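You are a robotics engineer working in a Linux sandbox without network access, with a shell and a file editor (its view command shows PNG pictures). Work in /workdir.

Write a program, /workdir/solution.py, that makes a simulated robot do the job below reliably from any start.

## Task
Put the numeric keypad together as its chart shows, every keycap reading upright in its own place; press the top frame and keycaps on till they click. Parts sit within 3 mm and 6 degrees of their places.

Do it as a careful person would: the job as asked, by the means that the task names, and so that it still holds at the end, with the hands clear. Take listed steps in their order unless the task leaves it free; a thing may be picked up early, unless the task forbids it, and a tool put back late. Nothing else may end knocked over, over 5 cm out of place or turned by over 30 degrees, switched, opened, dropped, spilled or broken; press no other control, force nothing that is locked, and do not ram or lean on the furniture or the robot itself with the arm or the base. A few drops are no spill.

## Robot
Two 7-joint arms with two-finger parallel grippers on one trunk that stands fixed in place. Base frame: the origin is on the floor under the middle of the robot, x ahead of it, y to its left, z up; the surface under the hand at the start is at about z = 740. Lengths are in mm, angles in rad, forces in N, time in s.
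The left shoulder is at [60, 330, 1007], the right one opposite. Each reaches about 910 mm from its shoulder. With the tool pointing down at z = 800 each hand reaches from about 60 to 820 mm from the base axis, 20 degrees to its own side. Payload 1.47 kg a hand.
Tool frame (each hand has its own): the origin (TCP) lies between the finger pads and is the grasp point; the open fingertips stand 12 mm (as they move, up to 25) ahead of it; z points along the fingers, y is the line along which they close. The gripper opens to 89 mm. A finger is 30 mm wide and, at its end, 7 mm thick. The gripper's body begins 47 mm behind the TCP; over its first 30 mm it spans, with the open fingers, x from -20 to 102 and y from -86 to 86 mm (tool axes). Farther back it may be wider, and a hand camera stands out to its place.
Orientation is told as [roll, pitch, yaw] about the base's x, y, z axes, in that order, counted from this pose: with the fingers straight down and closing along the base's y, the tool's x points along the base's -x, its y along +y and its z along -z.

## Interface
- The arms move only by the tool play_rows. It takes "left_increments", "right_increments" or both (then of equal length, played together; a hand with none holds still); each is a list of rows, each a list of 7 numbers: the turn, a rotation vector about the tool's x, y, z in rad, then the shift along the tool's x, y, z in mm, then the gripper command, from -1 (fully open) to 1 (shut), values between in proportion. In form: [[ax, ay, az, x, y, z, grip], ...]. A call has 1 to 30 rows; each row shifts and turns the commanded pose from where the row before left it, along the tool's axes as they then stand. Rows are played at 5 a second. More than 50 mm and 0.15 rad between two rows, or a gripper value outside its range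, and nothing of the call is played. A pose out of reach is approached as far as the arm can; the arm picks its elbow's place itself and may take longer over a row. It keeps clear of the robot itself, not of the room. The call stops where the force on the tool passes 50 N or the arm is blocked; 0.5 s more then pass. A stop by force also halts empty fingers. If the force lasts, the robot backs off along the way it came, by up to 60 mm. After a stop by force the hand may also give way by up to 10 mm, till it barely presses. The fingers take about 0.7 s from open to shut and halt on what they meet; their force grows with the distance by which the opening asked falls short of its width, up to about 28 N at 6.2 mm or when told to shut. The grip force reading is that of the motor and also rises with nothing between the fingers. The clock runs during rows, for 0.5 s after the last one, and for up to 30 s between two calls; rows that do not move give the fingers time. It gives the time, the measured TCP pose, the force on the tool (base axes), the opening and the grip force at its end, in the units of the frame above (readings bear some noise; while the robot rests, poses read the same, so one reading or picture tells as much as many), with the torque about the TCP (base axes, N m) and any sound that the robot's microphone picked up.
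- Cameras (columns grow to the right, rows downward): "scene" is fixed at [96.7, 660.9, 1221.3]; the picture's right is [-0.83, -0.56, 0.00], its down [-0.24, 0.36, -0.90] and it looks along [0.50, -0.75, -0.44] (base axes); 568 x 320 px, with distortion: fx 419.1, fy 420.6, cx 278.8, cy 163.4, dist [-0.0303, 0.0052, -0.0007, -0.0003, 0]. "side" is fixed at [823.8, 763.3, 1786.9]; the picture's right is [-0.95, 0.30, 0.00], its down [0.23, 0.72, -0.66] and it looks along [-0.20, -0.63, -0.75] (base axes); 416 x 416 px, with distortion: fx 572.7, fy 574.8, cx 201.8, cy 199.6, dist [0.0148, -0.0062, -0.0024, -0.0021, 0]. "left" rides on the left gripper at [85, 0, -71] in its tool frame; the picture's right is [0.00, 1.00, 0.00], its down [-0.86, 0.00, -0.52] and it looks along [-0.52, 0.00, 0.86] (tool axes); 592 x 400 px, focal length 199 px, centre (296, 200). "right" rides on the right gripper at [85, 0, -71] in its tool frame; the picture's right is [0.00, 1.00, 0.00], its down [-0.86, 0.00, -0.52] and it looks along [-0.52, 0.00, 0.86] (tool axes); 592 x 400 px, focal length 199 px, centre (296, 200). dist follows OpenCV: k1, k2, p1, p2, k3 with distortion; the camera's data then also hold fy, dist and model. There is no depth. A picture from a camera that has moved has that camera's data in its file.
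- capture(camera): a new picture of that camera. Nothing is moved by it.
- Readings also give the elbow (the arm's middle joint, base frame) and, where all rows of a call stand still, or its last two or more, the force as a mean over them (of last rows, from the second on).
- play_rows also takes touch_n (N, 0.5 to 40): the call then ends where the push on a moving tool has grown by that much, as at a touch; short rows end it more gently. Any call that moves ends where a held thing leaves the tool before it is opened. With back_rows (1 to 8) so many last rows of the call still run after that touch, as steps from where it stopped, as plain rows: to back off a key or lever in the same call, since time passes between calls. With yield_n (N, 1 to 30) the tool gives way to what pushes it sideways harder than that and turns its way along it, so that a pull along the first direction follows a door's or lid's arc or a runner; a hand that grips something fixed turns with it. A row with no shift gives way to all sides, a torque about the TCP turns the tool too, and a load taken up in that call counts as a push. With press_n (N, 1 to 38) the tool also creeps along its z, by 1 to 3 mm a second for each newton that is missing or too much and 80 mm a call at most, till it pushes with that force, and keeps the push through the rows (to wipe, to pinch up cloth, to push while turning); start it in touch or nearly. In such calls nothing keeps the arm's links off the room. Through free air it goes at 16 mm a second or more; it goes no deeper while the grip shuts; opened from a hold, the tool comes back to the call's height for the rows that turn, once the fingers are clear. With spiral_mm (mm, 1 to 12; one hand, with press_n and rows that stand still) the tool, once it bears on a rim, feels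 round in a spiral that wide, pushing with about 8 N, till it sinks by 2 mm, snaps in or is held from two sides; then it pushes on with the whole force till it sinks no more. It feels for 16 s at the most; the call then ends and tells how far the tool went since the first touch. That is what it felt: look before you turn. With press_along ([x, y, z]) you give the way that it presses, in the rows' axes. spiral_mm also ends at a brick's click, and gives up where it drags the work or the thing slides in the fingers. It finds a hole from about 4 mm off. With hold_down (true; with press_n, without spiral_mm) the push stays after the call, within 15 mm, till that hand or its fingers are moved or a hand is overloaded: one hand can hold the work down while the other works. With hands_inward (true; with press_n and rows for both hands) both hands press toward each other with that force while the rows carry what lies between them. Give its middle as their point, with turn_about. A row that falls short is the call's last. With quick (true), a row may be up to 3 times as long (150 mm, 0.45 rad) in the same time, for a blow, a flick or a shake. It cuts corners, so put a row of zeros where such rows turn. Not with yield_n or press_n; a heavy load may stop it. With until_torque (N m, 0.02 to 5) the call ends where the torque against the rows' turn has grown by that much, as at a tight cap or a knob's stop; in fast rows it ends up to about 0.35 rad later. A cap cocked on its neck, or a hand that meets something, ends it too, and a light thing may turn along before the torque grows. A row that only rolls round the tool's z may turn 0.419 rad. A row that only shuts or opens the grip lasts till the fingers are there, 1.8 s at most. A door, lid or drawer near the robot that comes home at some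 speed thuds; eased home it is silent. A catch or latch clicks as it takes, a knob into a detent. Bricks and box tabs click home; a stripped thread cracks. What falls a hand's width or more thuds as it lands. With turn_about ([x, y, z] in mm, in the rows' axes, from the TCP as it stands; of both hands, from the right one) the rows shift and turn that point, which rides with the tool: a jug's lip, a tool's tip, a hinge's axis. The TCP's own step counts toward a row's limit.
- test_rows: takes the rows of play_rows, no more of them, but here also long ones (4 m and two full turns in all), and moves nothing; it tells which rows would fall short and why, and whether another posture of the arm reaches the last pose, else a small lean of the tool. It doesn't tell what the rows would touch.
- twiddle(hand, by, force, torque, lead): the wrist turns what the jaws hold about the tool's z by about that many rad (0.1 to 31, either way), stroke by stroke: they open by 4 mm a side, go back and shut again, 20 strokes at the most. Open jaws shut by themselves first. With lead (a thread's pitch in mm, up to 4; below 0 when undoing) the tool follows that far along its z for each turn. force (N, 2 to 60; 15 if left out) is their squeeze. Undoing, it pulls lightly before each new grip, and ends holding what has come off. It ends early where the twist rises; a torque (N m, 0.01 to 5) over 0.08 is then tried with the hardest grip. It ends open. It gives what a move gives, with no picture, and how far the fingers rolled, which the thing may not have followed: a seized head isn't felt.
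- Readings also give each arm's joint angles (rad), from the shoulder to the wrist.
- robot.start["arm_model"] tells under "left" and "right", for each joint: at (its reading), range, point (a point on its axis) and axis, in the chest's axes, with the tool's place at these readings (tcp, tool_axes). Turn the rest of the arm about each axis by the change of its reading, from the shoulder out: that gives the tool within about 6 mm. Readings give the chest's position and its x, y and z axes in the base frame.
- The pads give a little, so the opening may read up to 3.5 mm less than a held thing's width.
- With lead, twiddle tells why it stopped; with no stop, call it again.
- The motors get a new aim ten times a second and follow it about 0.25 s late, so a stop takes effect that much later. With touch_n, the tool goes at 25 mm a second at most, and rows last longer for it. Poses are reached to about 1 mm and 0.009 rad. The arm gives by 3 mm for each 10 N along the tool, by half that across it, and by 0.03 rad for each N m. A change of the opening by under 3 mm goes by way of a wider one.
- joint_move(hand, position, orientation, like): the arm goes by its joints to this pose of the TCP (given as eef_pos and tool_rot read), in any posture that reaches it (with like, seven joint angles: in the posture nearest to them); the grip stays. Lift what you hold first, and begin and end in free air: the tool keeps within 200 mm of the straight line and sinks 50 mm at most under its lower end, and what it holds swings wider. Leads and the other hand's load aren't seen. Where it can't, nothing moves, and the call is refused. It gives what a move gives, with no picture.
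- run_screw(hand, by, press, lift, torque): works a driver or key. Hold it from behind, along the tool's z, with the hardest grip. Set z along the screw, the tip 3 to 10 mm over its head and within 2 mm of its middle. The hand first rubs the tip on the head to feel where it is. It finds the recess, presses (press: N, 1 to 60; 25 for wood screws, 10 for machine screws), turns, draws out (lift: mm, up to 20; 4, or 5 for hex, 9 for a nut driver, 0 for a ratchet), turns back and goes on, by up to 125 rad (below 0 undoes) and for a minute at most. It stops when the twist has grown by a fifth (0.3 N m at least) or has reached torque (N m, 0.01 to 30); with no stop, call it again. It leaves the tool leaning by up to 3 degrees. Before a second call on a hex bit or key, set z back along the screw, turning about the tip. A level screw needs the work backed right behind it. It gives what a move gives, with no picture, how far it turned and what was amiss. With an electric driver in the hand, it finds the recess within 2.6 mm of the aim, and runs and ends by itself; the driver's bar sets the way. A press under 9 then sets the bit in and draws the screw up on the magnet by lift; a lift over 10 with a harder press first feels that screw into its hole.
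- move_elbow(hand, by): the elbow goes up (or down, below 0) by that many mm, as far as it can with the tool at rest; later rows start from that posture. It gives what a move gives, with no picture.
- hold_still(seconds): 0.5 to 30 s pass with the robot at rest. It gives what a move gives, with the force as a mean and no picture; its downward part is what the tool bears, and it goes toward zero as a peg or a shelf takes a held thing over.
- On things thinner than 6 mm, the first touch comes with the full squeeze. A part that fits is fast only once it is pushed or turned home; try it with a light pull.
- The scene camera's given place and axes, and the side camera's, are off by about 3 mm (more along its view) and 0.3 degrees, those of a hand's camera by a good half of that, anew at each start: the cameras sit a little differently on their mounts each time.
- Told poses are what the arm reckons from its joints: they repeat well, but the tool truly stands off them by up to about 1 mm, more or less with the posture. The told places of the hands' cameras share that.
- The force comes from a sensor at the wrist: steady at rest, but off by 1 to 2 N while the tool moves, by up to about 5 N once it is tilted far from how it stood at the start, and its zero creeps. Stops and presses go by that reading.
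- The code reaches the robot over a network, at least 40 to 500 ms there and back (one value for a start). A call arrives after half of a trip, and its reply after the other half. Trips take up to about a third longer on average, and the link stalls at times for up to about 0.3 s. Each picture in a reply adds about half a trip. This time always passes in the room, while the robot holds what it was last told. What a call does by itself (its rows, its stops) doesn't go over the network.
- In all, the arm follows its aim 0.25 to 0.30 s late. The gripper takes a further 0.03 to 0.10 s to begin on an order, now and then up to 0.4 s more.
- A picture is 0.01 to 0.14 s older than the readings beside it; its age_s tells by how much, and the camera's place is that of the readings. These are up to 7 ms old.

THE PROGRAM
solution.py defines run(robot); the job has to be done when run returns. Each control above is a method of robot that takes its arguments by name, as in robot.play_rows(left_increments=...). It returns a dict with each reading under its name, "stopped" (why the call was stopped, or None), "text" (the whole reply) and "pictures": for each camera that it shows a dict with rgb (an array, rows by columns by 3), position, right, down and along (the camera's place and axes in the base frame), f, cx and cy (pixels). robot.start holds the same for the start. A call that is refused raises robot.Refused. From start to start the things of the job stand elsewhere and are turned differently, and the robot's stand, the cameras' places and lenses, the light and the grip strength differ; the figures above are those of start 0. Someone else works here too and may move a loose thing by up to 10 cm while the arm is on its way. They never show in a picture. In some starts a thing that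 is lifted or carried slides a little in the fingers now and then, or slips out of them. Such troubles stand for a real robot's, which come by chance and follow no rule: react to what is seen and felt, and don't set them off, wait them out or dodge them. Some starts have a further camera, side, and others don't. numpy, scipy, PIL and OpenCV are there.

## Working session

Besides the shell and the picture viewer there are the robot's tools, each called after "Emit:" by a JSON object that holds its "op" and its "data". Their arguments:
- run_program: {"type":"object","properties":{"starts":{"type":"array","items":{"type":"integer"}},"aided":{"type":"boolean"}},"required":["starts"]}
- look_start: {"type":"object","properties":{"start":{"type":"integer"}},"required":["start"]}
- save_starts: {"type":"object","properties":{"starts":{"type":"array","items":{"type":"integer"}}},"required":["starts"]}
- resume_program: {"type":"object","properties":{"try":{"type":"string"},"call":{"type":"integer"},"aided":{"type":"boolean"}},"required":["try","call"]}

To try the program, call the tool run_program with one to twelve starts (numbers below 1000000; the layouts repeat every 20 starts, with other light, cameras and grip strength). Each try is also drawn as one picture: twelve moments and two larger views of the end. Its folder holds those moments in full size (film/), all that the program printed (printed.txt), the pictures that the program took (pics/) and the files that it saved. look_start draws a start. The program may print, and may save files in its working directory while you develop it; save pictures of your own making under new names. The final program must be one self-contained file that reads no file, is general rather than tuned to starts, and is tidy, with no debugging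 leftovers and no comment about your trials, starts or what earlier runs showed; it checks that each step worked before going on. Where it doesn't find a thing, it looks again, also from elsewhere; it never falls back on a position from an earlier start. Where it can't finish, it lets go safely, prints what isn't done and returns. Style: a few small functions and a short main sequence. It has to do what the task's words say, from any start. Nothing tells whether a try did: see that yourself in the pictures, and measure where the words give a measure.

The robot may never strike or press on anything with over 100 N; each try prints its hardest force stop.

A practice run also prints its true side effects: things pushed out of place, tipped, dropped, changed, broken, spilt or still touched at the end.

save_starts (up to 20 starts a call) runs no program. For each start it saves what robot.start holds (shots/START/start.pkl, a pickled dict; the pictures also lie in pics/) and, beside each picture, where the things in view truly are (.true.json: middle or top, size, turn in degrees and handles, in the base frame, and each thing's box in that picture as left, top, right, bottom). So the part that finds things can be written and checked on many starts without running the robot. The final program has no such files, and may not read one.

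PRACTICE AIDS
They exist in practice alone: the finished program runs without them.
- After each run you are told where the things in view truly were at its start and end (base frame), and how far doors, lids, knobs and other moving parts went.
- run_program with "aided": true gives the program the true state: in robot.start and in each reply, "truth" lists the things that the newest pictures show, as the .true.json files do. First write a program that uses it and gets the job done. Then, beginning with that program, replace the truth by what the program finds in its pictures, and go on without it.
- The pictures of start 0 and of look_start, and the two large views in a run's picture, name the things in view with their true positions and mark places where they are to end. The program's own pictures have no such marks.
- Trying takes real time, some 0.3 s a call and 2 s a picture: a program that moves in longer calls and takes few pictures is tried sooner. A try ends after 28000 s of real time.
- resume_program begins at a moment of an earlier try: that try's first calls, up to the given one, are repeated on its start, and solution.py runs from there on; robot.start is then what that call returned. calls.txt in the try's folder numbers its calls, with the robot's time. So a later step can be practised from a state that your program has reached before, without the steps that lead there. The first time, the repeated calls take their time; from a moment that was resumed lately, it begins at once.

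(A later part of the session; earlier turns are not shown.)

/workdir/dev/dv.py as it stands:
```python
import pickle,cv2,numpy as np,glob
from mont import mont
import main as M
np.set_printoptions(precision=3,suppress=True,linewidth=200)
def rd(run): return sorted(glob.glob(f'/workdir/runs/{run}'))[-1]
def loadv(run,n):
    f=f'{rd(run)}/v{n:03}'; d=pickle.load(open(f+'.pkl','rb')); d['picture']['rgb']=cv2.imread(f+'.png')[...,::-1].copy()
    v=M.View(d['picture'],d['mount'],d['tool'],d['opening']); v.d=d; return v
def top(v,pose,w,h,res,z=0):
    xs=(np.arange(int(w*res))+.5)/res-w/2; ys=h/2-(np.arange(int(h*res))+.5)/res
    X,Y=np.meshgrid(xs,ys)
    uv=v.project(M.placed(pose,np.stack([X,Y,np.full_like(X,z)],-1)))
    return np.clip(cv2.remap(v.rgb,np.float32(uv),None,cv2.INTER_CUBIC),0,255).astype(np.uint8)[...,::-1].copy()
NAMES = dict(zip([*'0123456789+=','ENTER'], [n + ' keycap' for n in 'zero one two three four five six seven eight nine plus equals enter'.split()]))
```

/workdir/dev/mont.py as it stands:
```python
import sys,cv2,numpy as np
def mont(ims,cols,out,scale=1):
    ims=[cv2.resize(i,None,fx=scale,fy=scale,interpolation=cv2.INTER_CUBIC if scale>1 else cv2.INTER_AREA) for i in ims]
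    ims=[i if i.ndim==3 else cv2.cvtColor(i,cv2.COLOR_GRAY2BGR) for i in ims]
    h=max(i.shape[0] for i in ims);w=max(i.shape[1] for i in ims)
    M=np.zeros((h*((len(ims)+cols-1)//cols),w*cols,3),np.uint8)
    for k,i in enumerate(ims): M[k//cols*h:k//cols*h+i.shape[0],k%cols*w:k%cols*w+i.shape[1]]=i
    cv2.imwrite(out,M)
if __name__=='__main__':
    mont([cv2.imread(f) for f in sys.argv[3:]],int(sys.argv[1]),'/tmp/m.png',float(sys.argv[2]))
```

View /tmp/m.png

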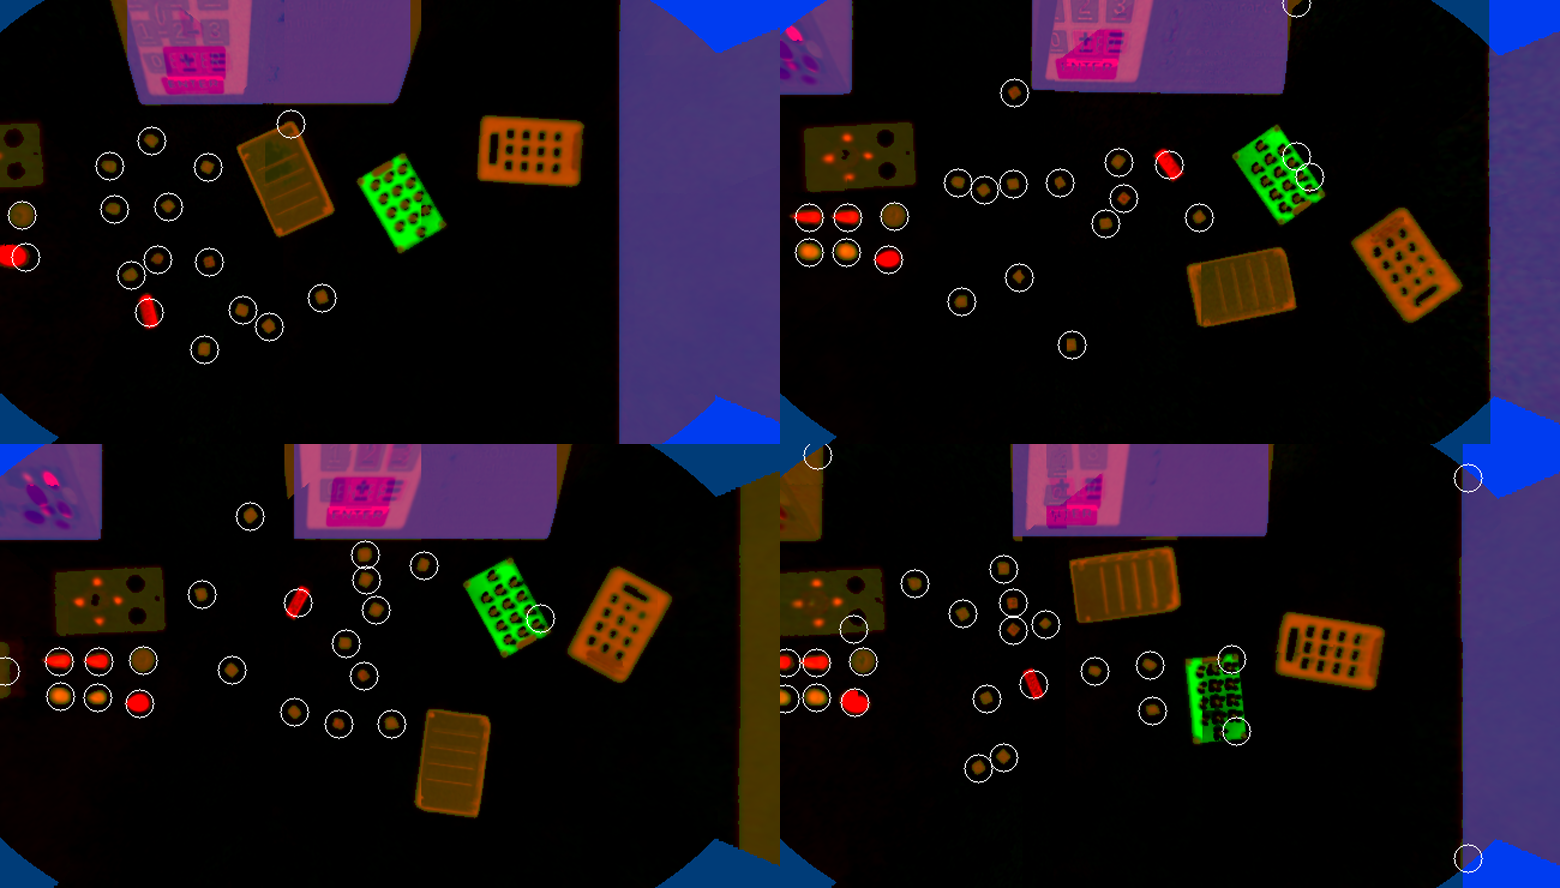

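```bash
cd /workdir/dev; wc -l main.py wrap.py dv.py; cat main.py
```

```text
  695 main.py
   62 wrap.py
   14 dv.py
  771 total
"""Assemble the numeric keypad: the switch board, then the top frame, then the keycaps.

The hand cameras map the table and measure each part, and the right hand fits it. A part that
this hand cannot take straight to its place is first set down on a free spot by the nearer hand.
A pose is [x, y, z, yaw, pitch, roll]. A part's pose is that of the middle of its foot, with its
y axis pointing from the FRONT end to the ridge end.
"""
from collections import namedtuple
from functools import cache
from itertools import product

import cv2
import numpy as np
from scipy import ndimage
from scipy.optimize import least_squares
from scipy.spatial.transform import Rotation

TABLE = 740.0
CARRY = 40.0        # height of a carried part's foot over the table
CHART_SLOPE = 0.55  # the chart leans back by so many mm for each mm of height
DOWN = np.diag([-1.0, 1.0, -1.0])
UP = np.array([0.0, 0.0, 1.0, 0.0, 0.0, 0.0])
SHOULDER = {"left": np.array([60.0, 330.0, 1007.0]), "right": np.array([60.0, -330.0, 1007.0])}

# ---------------------------------------------------------------- the parts

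CHART = ["789", "456", "123", "0+=", ["ENTER"]]
SLOTS = {sign: (26.0 * column - 13.0 * (len(row) - 1), 44.0 - 26.0 * line)
         for line, row in enumerate(CHART) for column, sign in enumerate(row)}

# The print on each keycap, as strokes: thickness, then x, y, x, y, ... in mm.
BAR = [1.1, -3.0, -4.85, 3.0, -4.85]
STROKES = {
    "0": [BAR, [1.3, 0, 5.1, 1.5, 4.5, 2.1, 2.7, 2.1, 0.1, 1.5, -1.7, 0, -2.3, -1.5, -1.7, -2.1, 0.1,
                -2.1, 2.7, -1.5, 4.5, 0, 5.1]],
    "1": [BAR, [1.3, -2.0, 3.9, 0.3, 5.2, 0.4, -2.2], [1.2, -2.0, -2.2, 2.5, -2.2]],
    "2": [BAR, [1.3, -2.1, 3.8, -1.4, 4.9, 0, 5.2, 1.5, 4.8, 2.1, 3.5, 1.5, 2, -1.5, -0.7, -2.2, -2.2, 2.3, -2.2]],
    "3": [BAR, [1.3, -2.1, 3.9, -1.3, 4.9, 0, 5.2, 1.5, 4.8, 2, 3.5, 1.4, 2.2, -0.4, 1.65, 1.5, 1.2,
                2.2, -0.3, 1.6, -1.8, 0, -2.2, -1.5, -1.9, -2.2, -0.9]],
    "4": [BAR, [1.3, 1.5, -2.2, 1.5, 5.2, 1.0, 5.2, -2.5, -0.4, 2.7, -0.4]],
    "5": [BAR, [1.3, 1.9, 5.1, -1.8, 5.1, -2.1, 1.9, 0, 2.2, 1.5, 1.8, 2.2, 0.1, 1.5, -1.8, 0, -2.2,
                -1.5, -1.9, -2.3, -1]],
    "6": [BAR, [1.3, 2, 4.2, 1.2, 5, 0, 5.2, -1.5, 4.3, -2.1, 2, -2, -0.4, -1.3, -1.8, 0, -2.2,
                1.5, -1.8, 2.2, 0, 1.5, 1.7, 0, 2.1, -2, 1]],
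    "7": [BAR, [1.3, -2.2, 5.2, 2.3, 5.2, 0.4, 2, -0.5, -0.3, -0.7, -2.2]],
    "8": [BAR, [1.3, 0, 1.65, 1.5, 2.2, 2, 3.5, 1.4, 4.8, 0, 5.2, -1.4, 4.8, -2, 3.5, -1.5, 2.2, 1.6, 1.1,
                2.2, -0.4, 1.5, -1.9, 0, -2.3, -1.5, -1.9, -2.2, -0.4, -1.6, 1.1, 0, 1.65]],
    "9": [BAR, [1.3, -2, -1.3, -1.2, -2.1, 0, -2.3, 1.5, -1.4, 2.1, 0.9, 2, 3.3, 1.3, 4.7, 0, 5.1,
                -1.5, 4.7, -2.2, 2.9, -1.5, 1.2, 0, 0.8, 2, 1.9]],
    "+": [[1.2, -3.1, -5.2, 3.1, -5.2], [1.9, -3.1, 1.8, 3.1, 1.8], [1.9, 0, -1.3, 0, 4.9]],
    "=": [[1.2, -3.1, -4.9, 3.1, -4.9], [2.0, -3.4, 0.4, 3.4, 0.4], [2.0, -3.4, 4.9, 3.4, 4.9]],
    "ENTER": [[1.5, -13.2, -4.9, 13.2, -4.9], [1.6, -10.2, -1.8, -10.2, 5, -5, -1.8, -5, 5],
              [1.6, -12.8, 5, -17.9, 5, -17.9, 1.7, -13.2, 1.7, -17.9, 1.7, -17.9, -1.7, -12.6, -1.7],
              [1.6, 9.9, 4.9, 4.9, 4.9, 4.9, 1.6, 9.6, 1.6, 4.9, 1.6, 4.9, -1.8, 10.2, -1.8],
              [1.6, -2.5, 4.9, 2.8, 4.9, 0.2, 4.9, 0.2, -1.8],
              [1.6, 12.6, -1.9, 12.6, 4.8, 17, 4.7, 18.2, 3, 17, 1.3, 13, 1.2, 16, 1.2, 18.3, -2]],
}

# faces: level rectangles (x, y, z, width, length, lighter than their surroundings), outermost first
# mix: the weights of red, green and blue that show their edges
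# tints: how much warmer and greener than the table the outermost face and the other ones are
# grips: (quarter turns of the hand, width between the jaws); hold: where the fingertips go
# seat: the part's place in the case; clicks: whether it has to be pressed home
Part = namedtuple("Part", "name size faces mix tints grips hold seat clicks",
                  defaults=[None] * 5 + [(0, 0, 0), False])
RIM = Part("case rim", (104, 164, 18), ((0, 0, 18, 104, 164, True), (0, 0, 18, 98.2, 158.4, False)), (1, 0, -0.8))
CASE = RIM._replace(name="case", tints=((0.4, 0), (0.25, 0)),
                    faces=RIM.faces + tuple((0, y, 12.2, 76, 3.9, True) for y in (31, 5, -21, -47)))
BOARD = Part("switch board", (92, 144, 13),
             ((0, 0, 2, 91.9, 143.9, False), *((x, y + 4, 13, 5.6, 5.6, True) for x, y in SLOTS.values())),
             (1, 0, -0.2), ((0.05, 0.3), (0.25, 0)), [(1, 66), (3, 66), (0, 66), (2, 66)], (0, -4, 3.3), (0, -4, 12))
FRAME = Part("top frame", (104, 164, 20),
             ((0, 0, 8.3, 104, 164, True),
              *((x, y, 8.3, 55.5 if sign == "ENTER" else 19, 19, False) for sign, (x, y) in SLOTS.items())),
             (1, 0, -0.2), ((0.48, 0), (0.15, 0)), [(0, 14), (2, 14), (1, 56), (3, 56)], (0, 71, 10.5), (0, 0, 15), True)
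KEYCAPS = {sign: Part(sign, (length, 18, 12), grips=[(0, 17), (2, 17), (1, length - 1), (3, length - 1)],
                      hold=(0, 0, 5.3), seat=(*slot, 21), clicks=True)
           for sign, slot in SLOTS.items() for length in [54 if sign == "ENTER" else 18]}


class Setback(Exception):
    """A step did not work; the caller looks again and repeats it."""


# ---------------------------------------------------------------- geometry

def wrap(angle):
    return (angle + np.pi) % (2 * np.pi) - np.pi


def level(x, y, z=TABLE, yaw=0.0):
    return np.array([x, y, z, yaw, 0.0, 0.0])


def rotation(pose):
    return Rotation.from_euler("ZYX", pose[3:])


def placed(pose, points):
    """Points given in a pose's own axes, in the base frame."""
    return np.asarray(points, float) @ rotation(pose).as_matrix().T + pose[:3]


def carried(pose, start, end):
    """Where `pose` ends up if it rides along with a thing that goes from `start` to `end`."""
    turn = rotation(end) * rotation(start).inv()
    return np.r_[end[:3] + turn.apply(pose[:3] - start[:3]), (turn * rotation(pose)).as_euler("ZYX")]


def lattice(xs, ys, z):
    return np.stack(np.meshgrid(xs, ys, [z], indexing="ij"), -1)[:, :, 0]


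def corners(size):
    return np.array(list(product((-0.5, 0.5), (-0.5, 0.5), (0, 1)))) * size


def finger_length(opening):
    """How far the fingertips stand ahead of the TCP."""
    return np.interp(opening, [18, 30, 45, 66, 76, 89], [24.9, 24.6, 23.5, 19.7, 16.9, 12.1])


def grasp_pose(part, pose, grip, lean=0.0):
    """The tool pose that brings the lowest bit of the fingertips to the part's holding point."""
    quarters, width = grip
    tool = np.r_[placed(pose, part.hold), pose[3] + quarters * np.pi / 2, lean, 0.0]
    if lean:
        tool[2] -= 2.5 * (part.name in KEYCAPS)
    tool[:3] = placed(tool, [9 * np.sign(lean) * -1, 0, finger_length(width)])
    return tool


# ---------------------------------------------------------------- seeing

class View:
    """A picture from a hand camera, with what hides the table in it masked out."""

    def __init__(self, picture, mount, tool, opening):
        self.picture, self.rgb = picture, np.float32(picture["rgb"])
        self.remount(mount)
        self.clear = np.ones(self.rgb.shape[:2], np.float32)
        self.clear[335:] = 0
        for side, (low, high, thick) in product((-1, 1), [(-finger_length(opening), 32, 12), (18, 50, 70)]):
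            across = side * (opening / 2 + np.array([0, thick]))
            self.hide(placed(tool, list(product((-17, 17), across, (low, high)))))
        logs = np.log(cv2.GaussianBlur(self.rgb, (0, 0), 1.0) + 8)
        tints = logs @ np.float32([[1, -0.5], [0, 1], [-1, -0.5]])
        seen = tints[self.clear > 0]
        bluest = seen[seen[:, 0] < np.percentile(seen[:, 0], 10) + 0.05]
        self.tints = tints - np.median(bluest, axis=0)

    def remount(self, mount):
        """Correct the told camera place by a shift and a turn in the camera's own axes."""
        told = np.array([self.picture[axis] for axis in ("right", "down", "along")])
        self.axes = Rotation.from_rotvec(mount[3:]).as_matrix() @ told
        self.origin = self.picture["position"] + mount[:3] @ told

    def project(self, points):
        ahead = (points - self.origin) @ self.axes.T
        middle = np.array([self.picture["cx"], self.picture["cy"]]) - 0.5
        return ahead[..., :2] / np.maximum(ahead[..., 2:], 5) * self.picture["f"] + middle

    def hide(self, points):
        hull = cv2.convexHull(np.int32(self.project(points)))
        cv2.fillConvexPoly(self.clear, hull, 0)
        cv2.polylines(self.clear, [hull], True, 0, 5)

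    def sample(self, image, points):
        return cv2.remap(image, np.float32(self.project(points)), None, cv2.INTER_LINEAR)

    def grey(self, mix, blur):
        return cv2.GaussianBlur(self.rgb @ np.float32(mix), (0, 0), blur)


@cache
def edge_points(faces):
    """Points along the edges of the faces, and their normals, which point to the darker side."""
    rows = []
    for (x, y, z, *size, light), axis, side in product(faces, (0, 1), (-1, 1)):
        half = size[1 - axis] / 2 - np.clip(size[1 - axis] / 6, 1.8, 6)
        out, along = np.eye(3)[axis] * side, np.eye(3)[1 - axis]
        rows += [[np.array([x, y, z]) + out * size[axis] / 2 + along * step, out if light else -out]
                 for step in np.linspace(-half, half, int(half / 2) + 2)]
    return np.moveaxis(rows, 1, 0)


def fit_edges(view, part, guess, slack, reaches=(5, 3, 2, 2)):
    """Move a pose till the part's edges lie on the picture's; also give the share that then do."""
    points, normals = edge_points(part.faces)
    grey, pose = view.grey(part.mix, 0.7), guess
    for reach in reaches:
        at = view.project(placed(pose, points))
        along = view.project(placed(pose, points + 0.1 * np.cross(normals, UP[:3]))) - at
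        across = along[:, ::-1] * [1, -1] / (np.linalg.norm(along, axis=1, keepdims=True) + 1e-9)
        steps = np.arange(-reach - 0.6, reach + 0.61, 0.2)
        lines = np.float32(at[:, None] + across[:, None] * steps[:, None])
        shades = cv2.remap(grey, lines, None, cv2.INTER_CUBIC)
        drops = shades[:, :-6] - shades[:, 6:]
        seen = cv2.remap(view.clear, lines, None, cv2.INTER_NEAREST).all(1)
        found, edge = seen & (drops.max(1) > 2.5), at + across * steps[drops.argmax(1) + 3, None]

        def misses(trial):
            return ((view.project(placed(trial, points)) - edge) * across).sum(1)

        def errors(trial):
            miss = misses(trial)[found] * 5 / reach
            return np.r_[np.sign(miss) * np.sqrt(np.log1p(miss ** 2)), (trial - guess) / slack]
        pose = least_squares(errors, pose, x_scale=slack, max_nfev=10).x
    hits = found & (abs(misses(pose)) < 1)
    return pose, min(hits[way].sum() / max(seen[way].sum(), 8) for way in (normals[:, 0] != 0, normals[:, 1] != 0))


def locate_part(view, part, guess):
    """Search round a rough pose of the case, board or frame, either way round, and fit the best."""
    points, normals = edge_points(part.faces)
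    grey, fits = view.grey(part.mix, 1.2), []
    shifts = lattice(np.arange(-14, 15, 2), np.arange(-14, 15, 2), 0).reshape(-1, 1, 3)
    for flip in (0, np.pi):
        trials = []
        for turn in np.arange(-0.12, 0.13, 0.03):
            pose = guess + [0, 0, 0, flip + turn, 0, 0]
            light, dark = (placed(pose, points + side * normals) + shifts for side in (-1.2, 1.2))
            seen = view.sample(view.clear, light) * view.sample(view.clear, dark)
            votes = (np.tanh((view.sample(grey, light) - view.sample(grey, dark)) / 10) * seen).sum(1)
            trials.append((pose + np.r_[shifts[votes.argmax(), 0], 0, 0, 0], votes.max()))
        fits.append(fit_edges(view, part, best(trials)[0], (5, 5, 5, 0.1, 0.1, 0.1), (7, 5, 3, 2, 2)))
    return best(fits)


def best(scored):
    return max(scored, key=lambda entry: entry[-1])


@cache
def printed(sign):
    """Points on a keycap's top, half a mm apart, and how light its print makes them."""
    half = 22 if sign == "ENTER" else 6
    points = lattice(np.arange(-half, half + 0.1, 0.5), np.arange(-6.5, 6.6, 0.5), 12)
    canvas = np.zeros((200, 600), np.float32)
    for thickness, *path in STROKES[sign]:
        line = np.rint(np.reshape(path, (-1, 2)) * 10 + [300, 100]).astype(np.int32)
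        cv2.polylines(canvas, [line], False, -1 if sign.isdigit() else 1, round(thickness * 10))
    canvas = cv2.GaussianBlur(canvas, (0, 0), 5)
    return points, cv2.remap(canvas, np.float32(points[..., :2] * 10 + [300, 100]), None, cv2.INTER_LINEAR)


def fit_print(view, sign, guess):
    """Shift and turn a keycap's pose till its print matches the picture; also give the correlation."""
    points, shades = printed(sign)
    grey = np.float64(view.grey((0.2, 0.6, 0.2), 0.5))
    slopes = np.linalg.qr(points.reshape(-1, 3))[0]

    def pattern(values):
        values = values.ravel() - slopes @ (values.ravel() @ slopes)
        return values / (np.linalg.norm(values) + 1e-6)

    def moved(by):
        return guess + [by[0], by[1], 0, by[2] / 10, 0, 0]

    def errors(by):
        pixels = view.project(placed(moved(by), points.reshape(-1, 3)))
        return pattern(ndimage.map_coordinates(grey, pixels.T[::-1], order=1)) - pattern(shades)
    result = least_squares(errors, np.zeros(3), max_nfev=15)
    return moved(result.x), 1 - result.cost


def read_keycap(view, spot):
    """The sign, pose and correlation of the print that shows best within 2 cm of a spot."""
    area = lattice(np.arange(-42, 42.1, 0.5), np.arange(-26.5, 26.6, 0.5), 12)
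    grey, trials = view.grey((0.2, 0.6, 0.2), 0.5), []
    for yaw in np.radians(np.arange(0, 360, 6)):
        pose = level(*spot[:3], yaw)
        patch = view.sample(grey, placed(pose, area))
        for sign in STROKES:
            match = cv2.matchTemplate(patch if sign == "ENTER" else patch[32:-32], printed(sign)[1], cv2.TM_CCOEFF_NORMED)
            _, score, _, (column, row) = cv2.minMaxLoc(match)
            trials.append((sign, level(*placed(pose, [row / 2 - 20, column / 2 - 20, 0]), yaw), score))
    trials.sort(key=lambda trial: -trial[-1])
    return best([(sign, *fit_print(view, sign, pose)) for sign, pose, _ in trials[:12]])


def solve_mount(views, poses):
    """How the camera sits on the hand, from the case as seen from several sides, and the misfit in mm."""
    box = corners(CASE.size)
    sights = [(placed(pose, box) - view.origin) @ view.axes.T for view, pose in zip(views, poses)]

    def errors(unknown):
        case = placed(level(*unknown[6:8], TABLE, unknown[8]), box)
        for view in views:
            view.remount(unknown[:6])
        gaps = [sight @ view.axes + view.origin - case for view, sight in zip(views, sights)]
        return np.r_[unknown[:6] / [5, 5, 8, 0.006, 0.006, 0.006], np.ravel(gaps)]
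    result = least_squares(errors, np.r_[np.zeros(6), poses[0][[0, 1, 3]]], x_scale="jac")
    return result.x[:6], level(*result.x[6:8], TABLE, result.x[8]), result.fun[6:].std()
< truncated lines 300-400 >
... step=40.0, **options):
        """Go straight to a pose; give the reason if the move was stopped."""
        change = goal - self.aim
        count = int(max(np.linalg.norm(change[:3]) / step, np.linalg.norm(change[3:]) / 0.14)) + 1
        path, rows = np.linspace(self.aim, goal, count + 1), []
        for here, there in zip(path, path[1:]):
            back = rotation(here).inv()
            turn, shift = (back * rotation(there)).as_rotvec(), back.apply((there - here)[:3])
            rows.append(np.r_[DOWN @ turn, DOWN @ shift, self.grip].tolist())
        for first in range(0, count, 20):
            self.aim = path[min(first + 20, count)]
            if self.play(rows[first:first + 20], **options):
                self.aim = self.pose()
                return self.reply["stopped"]
        return None

    def go(self, goal, step=40.0, **options):
        if self.move(goal, step, **options):
            raise Setback(self.reply["stopped"])

    def travel(self, goal, table):
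        """Go to a pose, by way of the table's middle as far as the hand needs that to turn."""
        start, goal = self.aim, self.wound(goal)
        routes = []
        for pull in (0, 0.2, 0.4, 0.6):
            detour = [np.r_[end[:2] + pull * ([450, 200 * self.outward] - end[:2]), end[2:]] for end in (start, goal)]
            stops = [start, *detour, goal] if pull else [start, goal]
            poses = np.vstack([np.linspace(here, there, 20) for here, there in zip(stops, stops[1:])])
            gap = min(table.clearance(placed(pose, hand_outline(self.read("opening")))) for pose in poses)
            routes.append((stops[1:], min(gap, 20) - 5 * pull))
        for stop in best(routes)[0]:
            self.go(stop)

    def lower(self, goal, force):
        """Go down to a pose, making up on the way for what the arm stands off its aim."""
        goal = np.r_[goal[:3], self.aim[3] + wrap(goal[3] - self.aim[3]), goal[4:]]
        stopped = self.move(goal + 12 * UP, 4, touch_n=force)
        if not stopped:
            self.aim += 0.8 * (self.pose() - self.aim)
            stopped = self.move(goal + 10 * UP, 1, touch_n=force) or self.move(goal, 1.5, touch_n=force)
        return stopped

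    def rise(self, by=None):
        self.move(self.aim + UP * (by or max(TABLE + 72 - self.aim[2], 1)), 12)

    def jaws(self, opening):
        self.grip = float(np.clip(1 - 2 * opening / 89, -1, 1))
        self.play([[0, 0, 0, 0, 0, 0, self.grip]])
        return self.read("opening")

    def park(self):
        rest = self.wound(level(380, 400 * self.outward, 980, self.outward * np.pi / 2))
        if np.linalg.norm(rest - self.aim) > 10:
            self.move(np.r_[self.aim[:2] + 0.3 * (rest - self.aim)[:2], max(self.aim[2], 920), self.aim[3:]])
            self.move(rest)

    def look(self):
        self.play([[0, 0, 0, 0, 0, 0, self.grip]])
        picture = self.robot.capture(camera=self.side)["pictures"][self.side]
        return View(picture, self.mount, self.pose(), self.read("opening"))


def hand_outline(opening):
    """The outermost points of the fingers, knuckles, camera and body, in the axes of a tool pose."""
    half = opening / 2
    return np.array([*product((-15, 15), (-half - 7, half + 7), [-20]), *product((-20, 20), (-half - 42, half + 42), [45]),
                     *product([-103], (-22, 22), [50]), *product((-30, 30), (-50, 50), [75]), (64, 0, 90)])


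# ---------------------------------------------------------------- the job

class Job:
    def __init__(self, robot):
        self.left, self.right = Arm(robot, "left"), Arm(robot, "right")
        self.table, self.case, self.done, self.surveys = None, None, [], 0

    def use(self, arm):
        (self.left if arm is self.right else self.right).park()
        return arm

    def seat(self, part):
        return level(*placed(self.case, part.seat), self.case[3])

    def survey(self, skip_keypad=False):
        """Map the table anew, each time from slightly different places."""
        x, views = (580, 640, 500)[self.surveys % 3], []
        self.surveys += 1
        for arm, y, lean in ((self.left, 230, 0), (self.right, -420, -0.3), (self.right, -300, 0), (self.right, -60, 0)):
            self.use(arm).go(arm.wound(np.array([x, y, 1000, arm.outward * np.pi / 2, lean, 0])))
            views.append(arm.look())
            if skip_keypad:
                views[-1].hide(placed(self.case, corners((104, 164, 26))))
        self.table = TableMap(views)

    def look_at(self, arm, spot, ahead, yaw=None):
        """Take a close picture with the spot so far behind the fingers, turned as near to `yaw` as is easy."""
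        wish, options = arm.aim[3] if yaw is None else yaw, []
        for turn, lean, short in product(np.radians(np.arange(0, 360, 15)), (0, 0.5), (0, 25, 50)):
            tool = np.r_[spot[:2], TABLE + 74 + 20 * lean, wish + turn, lean, 0]
            tool[:2] += (ahead - 70 * lean) * np.array([np.cos(tool[3]), np.sin(tool[3])])
            tool[:2] -= short * np.array([np.cos(arm.bearing(spot)), np.sin(arm.bearing(spot))])
            options.append((tool, -arm.strain(tool, self.table) - abs(arm.wound(tool)[3] - wish) - 16 * lean - short / 8))
        tool, merit = best(options)
        if merit == -np.inf:
            raise Setback("no room to look at a part")
        if abs(arm.read("opening") - 27) > 4:
            arm.jaws(27)
        self.use(arm).travel(tool, self.table)
        return arm.look()

    def find(self, part, guess=None, yaw=None):
        """Measure the pose of the case, board or frame from close by."""
        if guess is None:
            guess = self.table.rough_pose(part) + UP * part.seat[2] * (part in self.done)
        view = self.look_at(self.right, guess, 45, yaw)
        pose, score = locate_part(view, part, guess)
        if score < 0.5:
            raise Setback(f"the {part.name} is not where it seemed to be")
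        return pose, view

    def calibrate(self):
        """Find the case, and from three sides of it learn how the right camera sits on its mount."""
        sights, guess = [], self.table.rough_pose(CASE)
        for twist in (5.3, 3.14, 1.0):
            sights.append(self.find(CASE, guess, self.right.bearing(guess) + twist))
        poses, views = zip(*sights)
        mount, case, misfit = solve_mount(views, poses)
        if misfit > 0.45:
            raise Setback("the views of the case disagree")
        self.right.mount, self.case = mount, case

    def find_case(self):
        """Find the case again by the uppermost part that is in it."""
        part = FRAME if FRAME in self.done else BOARD if BOARD in self.done else CASE
        pose, _ = self.find(part)
        self.case = level(*placed(pose, -np.array(part.seat))[:2], TABLE, pose[3])

    def plan_grasp(self, arm, part, pose, view, to_seat):
        """The easiest tool pose and jaw width to take the part with, or None."""
        options = []
        for (rank, grip), lean in product(enumerate(part.grips), [0] if to_seat else [0, 0.3, 0.45, 0.6, 0.75, 0.9]):
            tool, opening = grasp_pose(part, pose, grip, lean), grip[1] + 10
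            cost = arm.strain(tool, self.table, opening) + arm.strain(tool + CARRY * UP, self.table, opening) / 4
            cost += 10 * lean + (rank // 2) * {FRAME.name: 30, BOARD.name: 4, "ENTER": 4}.get(part.name, 0)
            cost += 0.3 * abs(arm.wound(tool)[3] - arm.aim[3])
            if to_seat:
                end = grasp_pose(part, self.seat(part), grip)
                cost += arm.strain(end, self.table, opening) + 0.5 * abs(arm.wound(end)[3] - arm.wound(tool)[3])
            if part.name in KEYCAPS:
                beside = lattice(np.arange(-16, 17), np.outer([-1, 1], opening / 2 + np.arange(10)).ravel(), 0)
                crowded = (view.sample(view.tints, placed(level(*pose[:3], tool[3]), beside)).max(2) > 0.13).mean()
                cost += 300 * crowded
            options.append((tool, grip[1], -cost))
        tool, width, merit = best(options)
        return (tool, width) if merit > -np.inf else None

    def pick(self, arm, part, pose, tool, width):
        """Lift the part; give the tool's pose and the part's at the moment of the grip."""
        arm.jaws(width + 10)
        self.use(arm).travel(tool + CARRY * UP, self.table)
        if arm.lower(tool, 5) and arm.aim[2] > tool[2] + 2:
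            raise Setback(f"the fingers met something beside {part.name}")
        if abs(arm.jaws(width - 12) - width) > 3:
            raise Setback(f"the fingers missed {part.name}")
        tool = arm.pose()
        across = rotation(tool).apply([0, 1, 0])
        pose = np.r_[pose[:3] + across * (across @ (tool[:3] - placed(pose, part.hold))), pose[3:]]
        if part.name in KEYCAPS:
            pose[3] += wrap(4 * (tool[3] - pose[3])) / 4
        arm.go(arm.aim + CARRY * UP, 12)
        return tool, pose

    def set_down(self, arm, tool):
        """Put the held part on the table, with the tool at about this pose."""
        arm.travel(tool + CARRY * UP, self.table)
        arm.lower(tool - 3 * UP, 3)
        arm.jaws(arm.read("opening") + 10)
        arm.rise(CARRY + 2)

    def bring_near(self, arm, part, pose, view):
        """Move a part to a spot from which the right hand can take it to its place."""
        grasp = self.plan_grasp(arm, part, pose, view, False)
        if grasp is None:
            raise Setback(f"{part.name} is out of reach")
        tool, pose = self.pick(arm, part, pose, *grasp)
        spot = self.table.claim_spot(part, pose, {arm.side, "right"})
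        goal = level(*spot, pose[3] + arm.bearing(spot) - arm.bearing(pose))
        self.set_down(arm, carried(tool, pose, goal))
        return goal

    def check_over_seat(self, part, expected):
        """With the part held over its seat, measure both it and the case in one picture."""
        view = self.right.look()
        if part.name in KEYCAPS:
            held, score = fit_print(view, part.name, expected)
            steady = score > 0.5 and np.linalg.norm((held - expected)[:2]) < 1.6
            held = np.r_[(held + expected)[:3] / 2, expected[3:]]
        else:
            held, score = fit_edges(view, part, expected, (3, 3, 2, 0.05, 0.05, 0.05), (9, 6, 4, 2, 2))
            steady = score > 0.45 and abs(held[4:]).max() < 0.15
        view.hide(placed(held, corners((*part.size[:2], part.faces[0][2] if part.faces else part.size[2]))))
        for keycap in self.done[2:]:
            view.hide(placed(self.seat(keycap), corners(keycap.size)))
        below = FRAME if FRAME in self.done else RIM
        pose, score = fit_edges(view, below, self.seat(below), (1, 1, 0.1, 0.01, 0.001, 0.001), (4, 3, 2))
        self.case = level(*pose[:2], TABLE, pose[3]) if score > 0.4 else None
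        return held if steady and self.case is not None else None

    def insert(self, part, held):
        """Lower the held part into its seat and press it till it clicks; tell whether it is home."""
        arm, tool = self.right, carried(self.right.pose(), held, self.seat(part))
        arm.clicked = False
        arm.lower(tool - 2 * UP, 4)
        for force in (20, 30) if part.clicks else (6,):
            if not arm.clicked and arm.pose()[2] < tool[2] + 4:
                arm.move(arm.aim - 14 * UP, 1, touch_n=force)
        return arm.clicked if part.clicks else arm.pose()[2] < tool[2] + 1.5

    def fit(self, part, pose, grasp):
        """Take the part to its seat; if it does not go home, put it back where it lay."""
        arm = self.right
        tool, pose = self.pick(arm, part, pose, *grasp)
        over_seat = carried(tool, pose, np.r_[self.seat(part)[:2], TABLE + CARRY, self.case[3:]])
        arm.travel(over_seat, self.table)
        held = self.check_over_seat(part, carried(pose, tool, arm.pose()))
        if held is None or not self.insert(part, held):
            arm.rise(over_seat[2] - arm.aim[2] + 1)
            self.set_down(arm, tool)
            raise Setback(f"{part.name} did not go home")
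        self.done.append(part)
        arm.jaws(arm.read("opening") + (4 if part.name in KEYCAPS else 8))
        arm.rise(32)

    def fit_plate(self, part):
        pose, view = self.find(part)
        if self.plan_grasp(self.right, part, pose, view, True) is None:
            pose, view = self.find(part, self.bring_near(self.right, part, pose, view))
        grasp = self.plan_grasp(self.right, part, pose, view, True)
        if grasp is None:
            raise Setback("the case is out of reach")
        self.fit(part, pose, grasp)

    def handle_spot(self, spot):
        """Read what lies at a spot and fit it, or else bring it nearer and give its new place."""
        right, left = (np.linalg.norm((spot - SHOULDER[side])[:2]) for side in ("right", "left"))
        arm = self.right if right < max(712, left) else self.left
        view = self.look_at(arm, spot, 72)
        sign, pose, score = read_keycap(view, spot)
        part = KEYCAPS[sign]
        if score < 0.8 or part in self.done:
            return None
        grasp = self.plan_grasp(arm, part, pose, view, True) if arm is self.right else None
        return self.fit(part, pose, grasp) if grasp else self.bring_near(arm, part, pose, view)[:3]

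    def fit_keycaps(self):
        """Work through the small things on the map, the right hand's first."""
        spots = sorted(self.table.small_things(), key=lambda spot: np.linalg.norm(spot - SHOULDER["right"]))
        brought = []
        for spot in spots:
            if len(brought) < len(self.missing()) and self.case is not None:
                brought += [new for new in [self.attempt(self.handle_spot, spot)] if new is not None]
        for spot in brought:
            if self.case is not None:
                self.attempt(self.handle_spot, spot)

    def missing(self):
        return [part for part in (BOARD, FRAME, *KEYCAPS.values()) if part not in self.done]

    def attempt(self, step, *arguments):
        """Run a step; after a setback, let go and lift the hands."""
        try:
            return step(*arguments)
        except Setback as setback:
            print("setback:", setback)
            for arm in (self.left, self.right):
                if arm.aim[2] < 900:
                    arm.jaws(max(arm.read("opening") + 6, 27))
                    arm.rise()
            return None

    def work(self):
        """Look over the table and do all that is left to do."""
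        self.survey()
        if not self.right.mount.any():
            self.calibrate()
        elif self.case is None:
            self.find_case()
        for part in (BOARD, FRAME):
            if part not in self.done:
                self.fit_plate(part)
        self.fit_keycaps()


def run(robot):
    job = Job(robot)
    for _ in range(5):
        if job.missing():
            job.attempt(job.work)
    job.right.park()
    job.left.park()
    print("not done:" if job.missing() else "the keypad is together", ", ".join(part.name for part in job.missing()))
```

```bash
cd /workdir/dev; cat wrap.py; cat dv.py; cat mont.py; cat t6.py; cat ../tr.py
```

```text
# ======== debug wrapper (development only)
import pickle, time, builtins
np.set_printoptions(precision=2, suppress=True, linewidth=200)
_log = open('log.txt', 'w')
_S = dict(n=0, truth={}, clock=0, calls=0)
_NAMES = dict(zip([*'0123456789+=', 'ENTER'], [n + ' keycap' for n in 'zero one two three four five six seven eight nine plus equals enter'.split()]))
def log(*a):
    builtins.print(f"[{_S['calls']} {_S['clock']:.0f}s]", *a, file=_log, flush=True)
def print(*a):
    log('PRINT', *a); builtins.print(f"[{_S['calls']}]", *[str(x)[:110] for x in a])
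def _p(p): return 'None' if p is None else f"({p[0]:.1f},{p[1]:.1f},{p[2]:.1f}|" + ','.join(f'{np.degrees(wrap(a)):.1f}' for a in p[3:]) + ')'
def _t(name):
    t = _S['truth'].get(_NAMES.get(name, 'keypad case' if 'case' in name else name))
    return f" TRUE {t['centre']} {t['yaw']} tilt {t['tilt']}" if t else ''
def _hook(owner, name, after):
    f = owner[name] if isinstance(owner, dict) else getattr(owner, name)
    def g(*a, **k):
        r = f(*a, **k); after(r, *a, **k); return r
    owner.__setitem__(name, g) if isinstance(owner, dict) else setattr(owner, name, g)
def _play(r, arm, rows, **k):
    o = arm.reply; _S['clock'] = o['clock']; _S['calls'] += 1
    for t in o.get('truth') or []:
        old = _S['truth'].get(t['name']); _S['truth'][t['name']] = t
        if old and np.linalg.norm(np.subtract(old['centre'], t['centre'])) > 3 and (arm.read('grip_force') < 3 or np.linalg.norm(arm.pose()[:3] - t['centre']) > 100):
            log('MOVED', t['name'], old['centre'], old['yaw'], '->', t['centre'], t['yaw'], t['tilt'], 'hand', _p(arm.pose()))
    extra = {k: v for k, v in o.items() if not k.startswith(('left', 'right', 'chest', 'text', 'truth', 'pictures', 'clock', 'stopped')) and v}
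    if r or extra: log('  call', arm.side, k, _p(arm.pose()), 'F', arm.read('ft_force'), 'op', arm.read('opening'), arm.read('grip_force'), 'touch' if r and 'as was asked' in r else r, extra or '')
    if arm.read('elbow')[2] < 1040: log('  low elbow', arm.side, arm.read('elbow'), arm.read('joint angles'))
_hook(Arm, 'play', _play)
def _look(v, arm):
    _S['n'] += 1; _S['calls'] += 1; v.n = _S['n']
    P = {k: x for k, x in v.picture.items() if k != 'rgb'}
    pickle.dump(dict(picture=P, mount=arm.mount, opening=arm.read('opening'), tool=arm.pose(), truth=dict(_S['truth']), side=arm.side), open(f'v{v.n:03}.pkl', 'wb'))
    cv2.imwrite(f'v{v.n:03}.png', v.picture['rgb'][..., ::-1])
_hook(Arm, 'look', _look)
G = globals()
_fits = []
def _rec(*a): _fits.append(a); pickle.dump(_fits, open('fits.pkl', 'wb'))
_hook(G, 'locate_part', lambda r, v, part, g: log('locate', v.n, part.name, _p(g), '->', _p(r[0]), f'{r[1]:.2f}', _t(part.name)))
_hook(G, 'read_keycap', lambda r, v, s, *a: (_rec('read', v.n, *r), log('read', v.n, s[:3], '->', r[0], _p(r[1]), f'{r[2]:.3f}', _t(r[0]))))
_hook(G, 'solve_mount', lambda r, *a: log('mount', r[0][:3], r[0][3:] * 1000, _p(r[1]), f'{r[2]:.2f}'))
import sys
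def _from(n): return sys._getframe(3).f_code.co_name not in n
_hook(G, 'fit_print', lambda r, v, s, g, *a: _from(('read_keycap', '<listcomp>')) and (_rec('held', v.n, s, *r, g), log('  print', v.n, s, _p(g), 'off', (rotation(g) * rotation(r[0]).inv() * rotation(level(0, 0, 0, np.arctan2(v.axes[2, 1], v.axes[2, 0]))).inv()).apply((r[0] - g)[:3]), np.degrees((r[0] - g)[3:]), f'{r[1]:.2f}', _t(s))))
_hook(G, 'fit_edges', lambda r, v, part, g, *a: _from(('locate_part',)) and (_rec('edges', v.n, part.name, *r, g), log('  edges', v.n, part.name, _p(r[0]), 'off', (r[0] - g)[:3], np.degrees((r[0] - g)[3:]), f'{r[1]:.2f}')))
_hook(Job, 'pick', lambda r, j, arm, part, *a: log('picked', arm.side, part.name, 'tool', _p(r[0]), 'op', arm.read('opening'), arm.read('grip_force'), _t(part.name)))
_hook(Job, 'insert', lambda r, j, part, held: log('insert', part.name, r, 'seat', _p(j.seat(part)), _t(part.name)))
_hook(Job, 'set_down', lambda r, j, arm, tool, *a: log('set_down', arm.side, _p(tool)))
def _survey(r, j, *a, **k):
    T = j.table; im = np.uint8(np.clip(np.dstack([T.tall * .3 + ~T.seen * .3, T.tints[..., 1] + T.busy * .15, T.tints[..., 0]]) * 400, 0, 255))
    sp = T.small_things()
    for s in sp: cv2.circle(im, (int((s[1] + 860) / 2), int((s[0] - 200) / 2)), 12, (255, 255, 255))
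    cv2.imwrite(f'map{j.surveys}.png', im[::-1, ::-1]); log('survey', j.surveys, len(sp))
_hook(Job, 'survey', _survey)
_hook(Job, '__init__', lambda r, j, *a: _S.update(job=j))
_run = run
def run(robot):
    t0 = time.time(); c0 = time.process_time()
    _run(robot)
    log('real', time.time() - t0, 'cpu', time.process_time() - c0, 'pics', _S['n'])
import pickle,cv2,numpy as np,glob
from mont import mont
import main as M
np.set_printoptions(precision=3,suppress=True,linewidth=200)
def rd(run): return sorted(glob.glob(f'/workdir/runs/{run}'))[-1]
def loadv(run,n):
    f=f'{rd(run)}/v{n:03}'; d=pickle.load(open(f+'.pkl','rb')); d['picture']['rgb']=cv2.imread(f+'.png')[...,::-1].copy()
    v=M.View(d['picture'],d['mount'],d['tool'],d['opening']); v.d=d; return v
def top(v,pose,w,h,res,z=0):
    xs=(np.arange(int(w*res))+.5)/res-w/2; ys=h/2-(np.arange(int(h*res))+.5)/res
    X,Y=np.meshgrid(xs,ys)
    uv=v.project(M.placed(pose,np.stack([X,Y,np.full_like(X,z)],-1)))
    return np.clip(cv2.remap(v.rgb,np.float32(uv),None,cv2.INTER_CUBIC),0,255).astype(np.uint8)[...,::-1].copy()
NAMES = dict(zip([*'0123456789+=','ENTER'], [n + ' keycap' for n in 'zero one two three four five six seven eight nine plus equals enter'.split()]))
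import sys,cv2,numpy as np
def mont(ims,cols,out,scale=1):
    ims=[cv2.resize(i,None,fx=scale,fy=scale,interpolation=cv2.INTER_CUBIC if scale>1 else cv2.INTER_AREA) for i in ims]
    ims=[i if i.ndim==3 else cv2.cvtColor(i,cv2.COLOR_GRAY2BGR) for i in ims]
    h=max(i.shape[0] for i in ims);w=max(i.shape[1] for i in ims)
    M=np.zeros((h*((len(ims)+cols-1)//cols),w*cols,3),np.uint8)
    for k,i in enumerate(ims): M[k//cols*h:k//cols*h+i.shape[0],k%cols*w:k%cols*w+i.shape[1]]=i
    cv2.imwrite(out,M)
if __name__=='__main__':
    mont([cv2.imread(f) for f in sys.argv[3:]],int(sys.argv[1]),'/tmp/m.png',float(sys.argv[2]))
from dv import *; import time
def old(f):
    d=pickle.load(open(f,'rb')); v=M.View(d['picture'],d['mount'],np.r_[d['tcp'],0],d['opening']); v.d=d; return v
for sg in '0123456789+=E':
    v=old(f'../runs/007_start0/k{sg}_0.pkl'); t=[t for t in v.d['truth'] if t['name']==NAMES[sg if sg!='E' else 'ENTER']][0]
    t0=time.time(); s,p,c=M.read_keycap(v,np.array([t['centre'][0]+5,t['centre'][1]-6,740])); print(sg,s,p[:2]-t['centre'][:2],np.degrees(M.wrap(p[3]))-t['yaw'],c,time.time()-t0)
ims=[]
for d in sorted(glob.glob('../runs/008*')):
    vs=[old(f'{d}/s{k}.pkl') for k in range(6)]; t0=time.time(); T=M.TableMap(vs)
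    for part,t in zip((M.CASE,M.BOARD,M.FRAME),vs[0].d['truth']):
        p=T.rough_pose(part); print(part.name,p[:2]-t['centre'][:2],np.degrees(M.wrap(p[3]-np.radians(t['yaw']))),time.time()-t0)
    im = np.uint8(np.clip(np.dstack([T.tall * .3 + ~T.seen * .3, T.tints[..., 1] + T.busy * .15, T.tints[..., 0]]) * 400, 0, 255))
    for s in T.small_things(): cv2.circle(im, (int((s[1] + 860) / 2), int((s[0] - 200) / 2)), 12, (255, 255, 255))
    ims.append(im[::-1,::-1])
mont(ims,2,'/tmp/m.png',1.2)
for n,part,g in (('cal0',M.CASE,M.level(578,-65,740,1.5)),('b0',M.BOARD,M.level(550,-222,740,-1.9)),('f0',M.FRAME,M.level(665,-408,740,-1.2))):
    t0=time.time(); print(M.locate_part(old(f'../runs/006_start0/{n}.pkl'),part,g),time.time()-t0)
import json,glob,pickle
def truth(s):
    T={}
    for f in glob.glob(f'shots/{s}/pics/*.true.json'):
        for t in json.load(open(f))['things']: T[t['name']]=t
    return T
if __name__=='__main__':
  for s in range(20):
    T=truth(s); d=pickle.load(open(f'shots/{s}/start.pkl','rb'))
    print(s,len(T),d['left_eef_pos'],d['left_tool_rot'],d['right_eef_pos'],d['right_tool_rot'],d['chest position'],list(d['pictures']))
    print('   ','; '.join(f"{n.replace(' keycap','')} {t['centre'][0]:.0f},{t['centre'][1]:.0f},{t['foot_top_z'][0]:.0f} y{t['yaw']:.0f}"+(f" T{t['tilt']}" if t['tilt'] else '') for n,t in T.items()))
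    print('   ',{tuple(t['size']) for t in T.values()})
```

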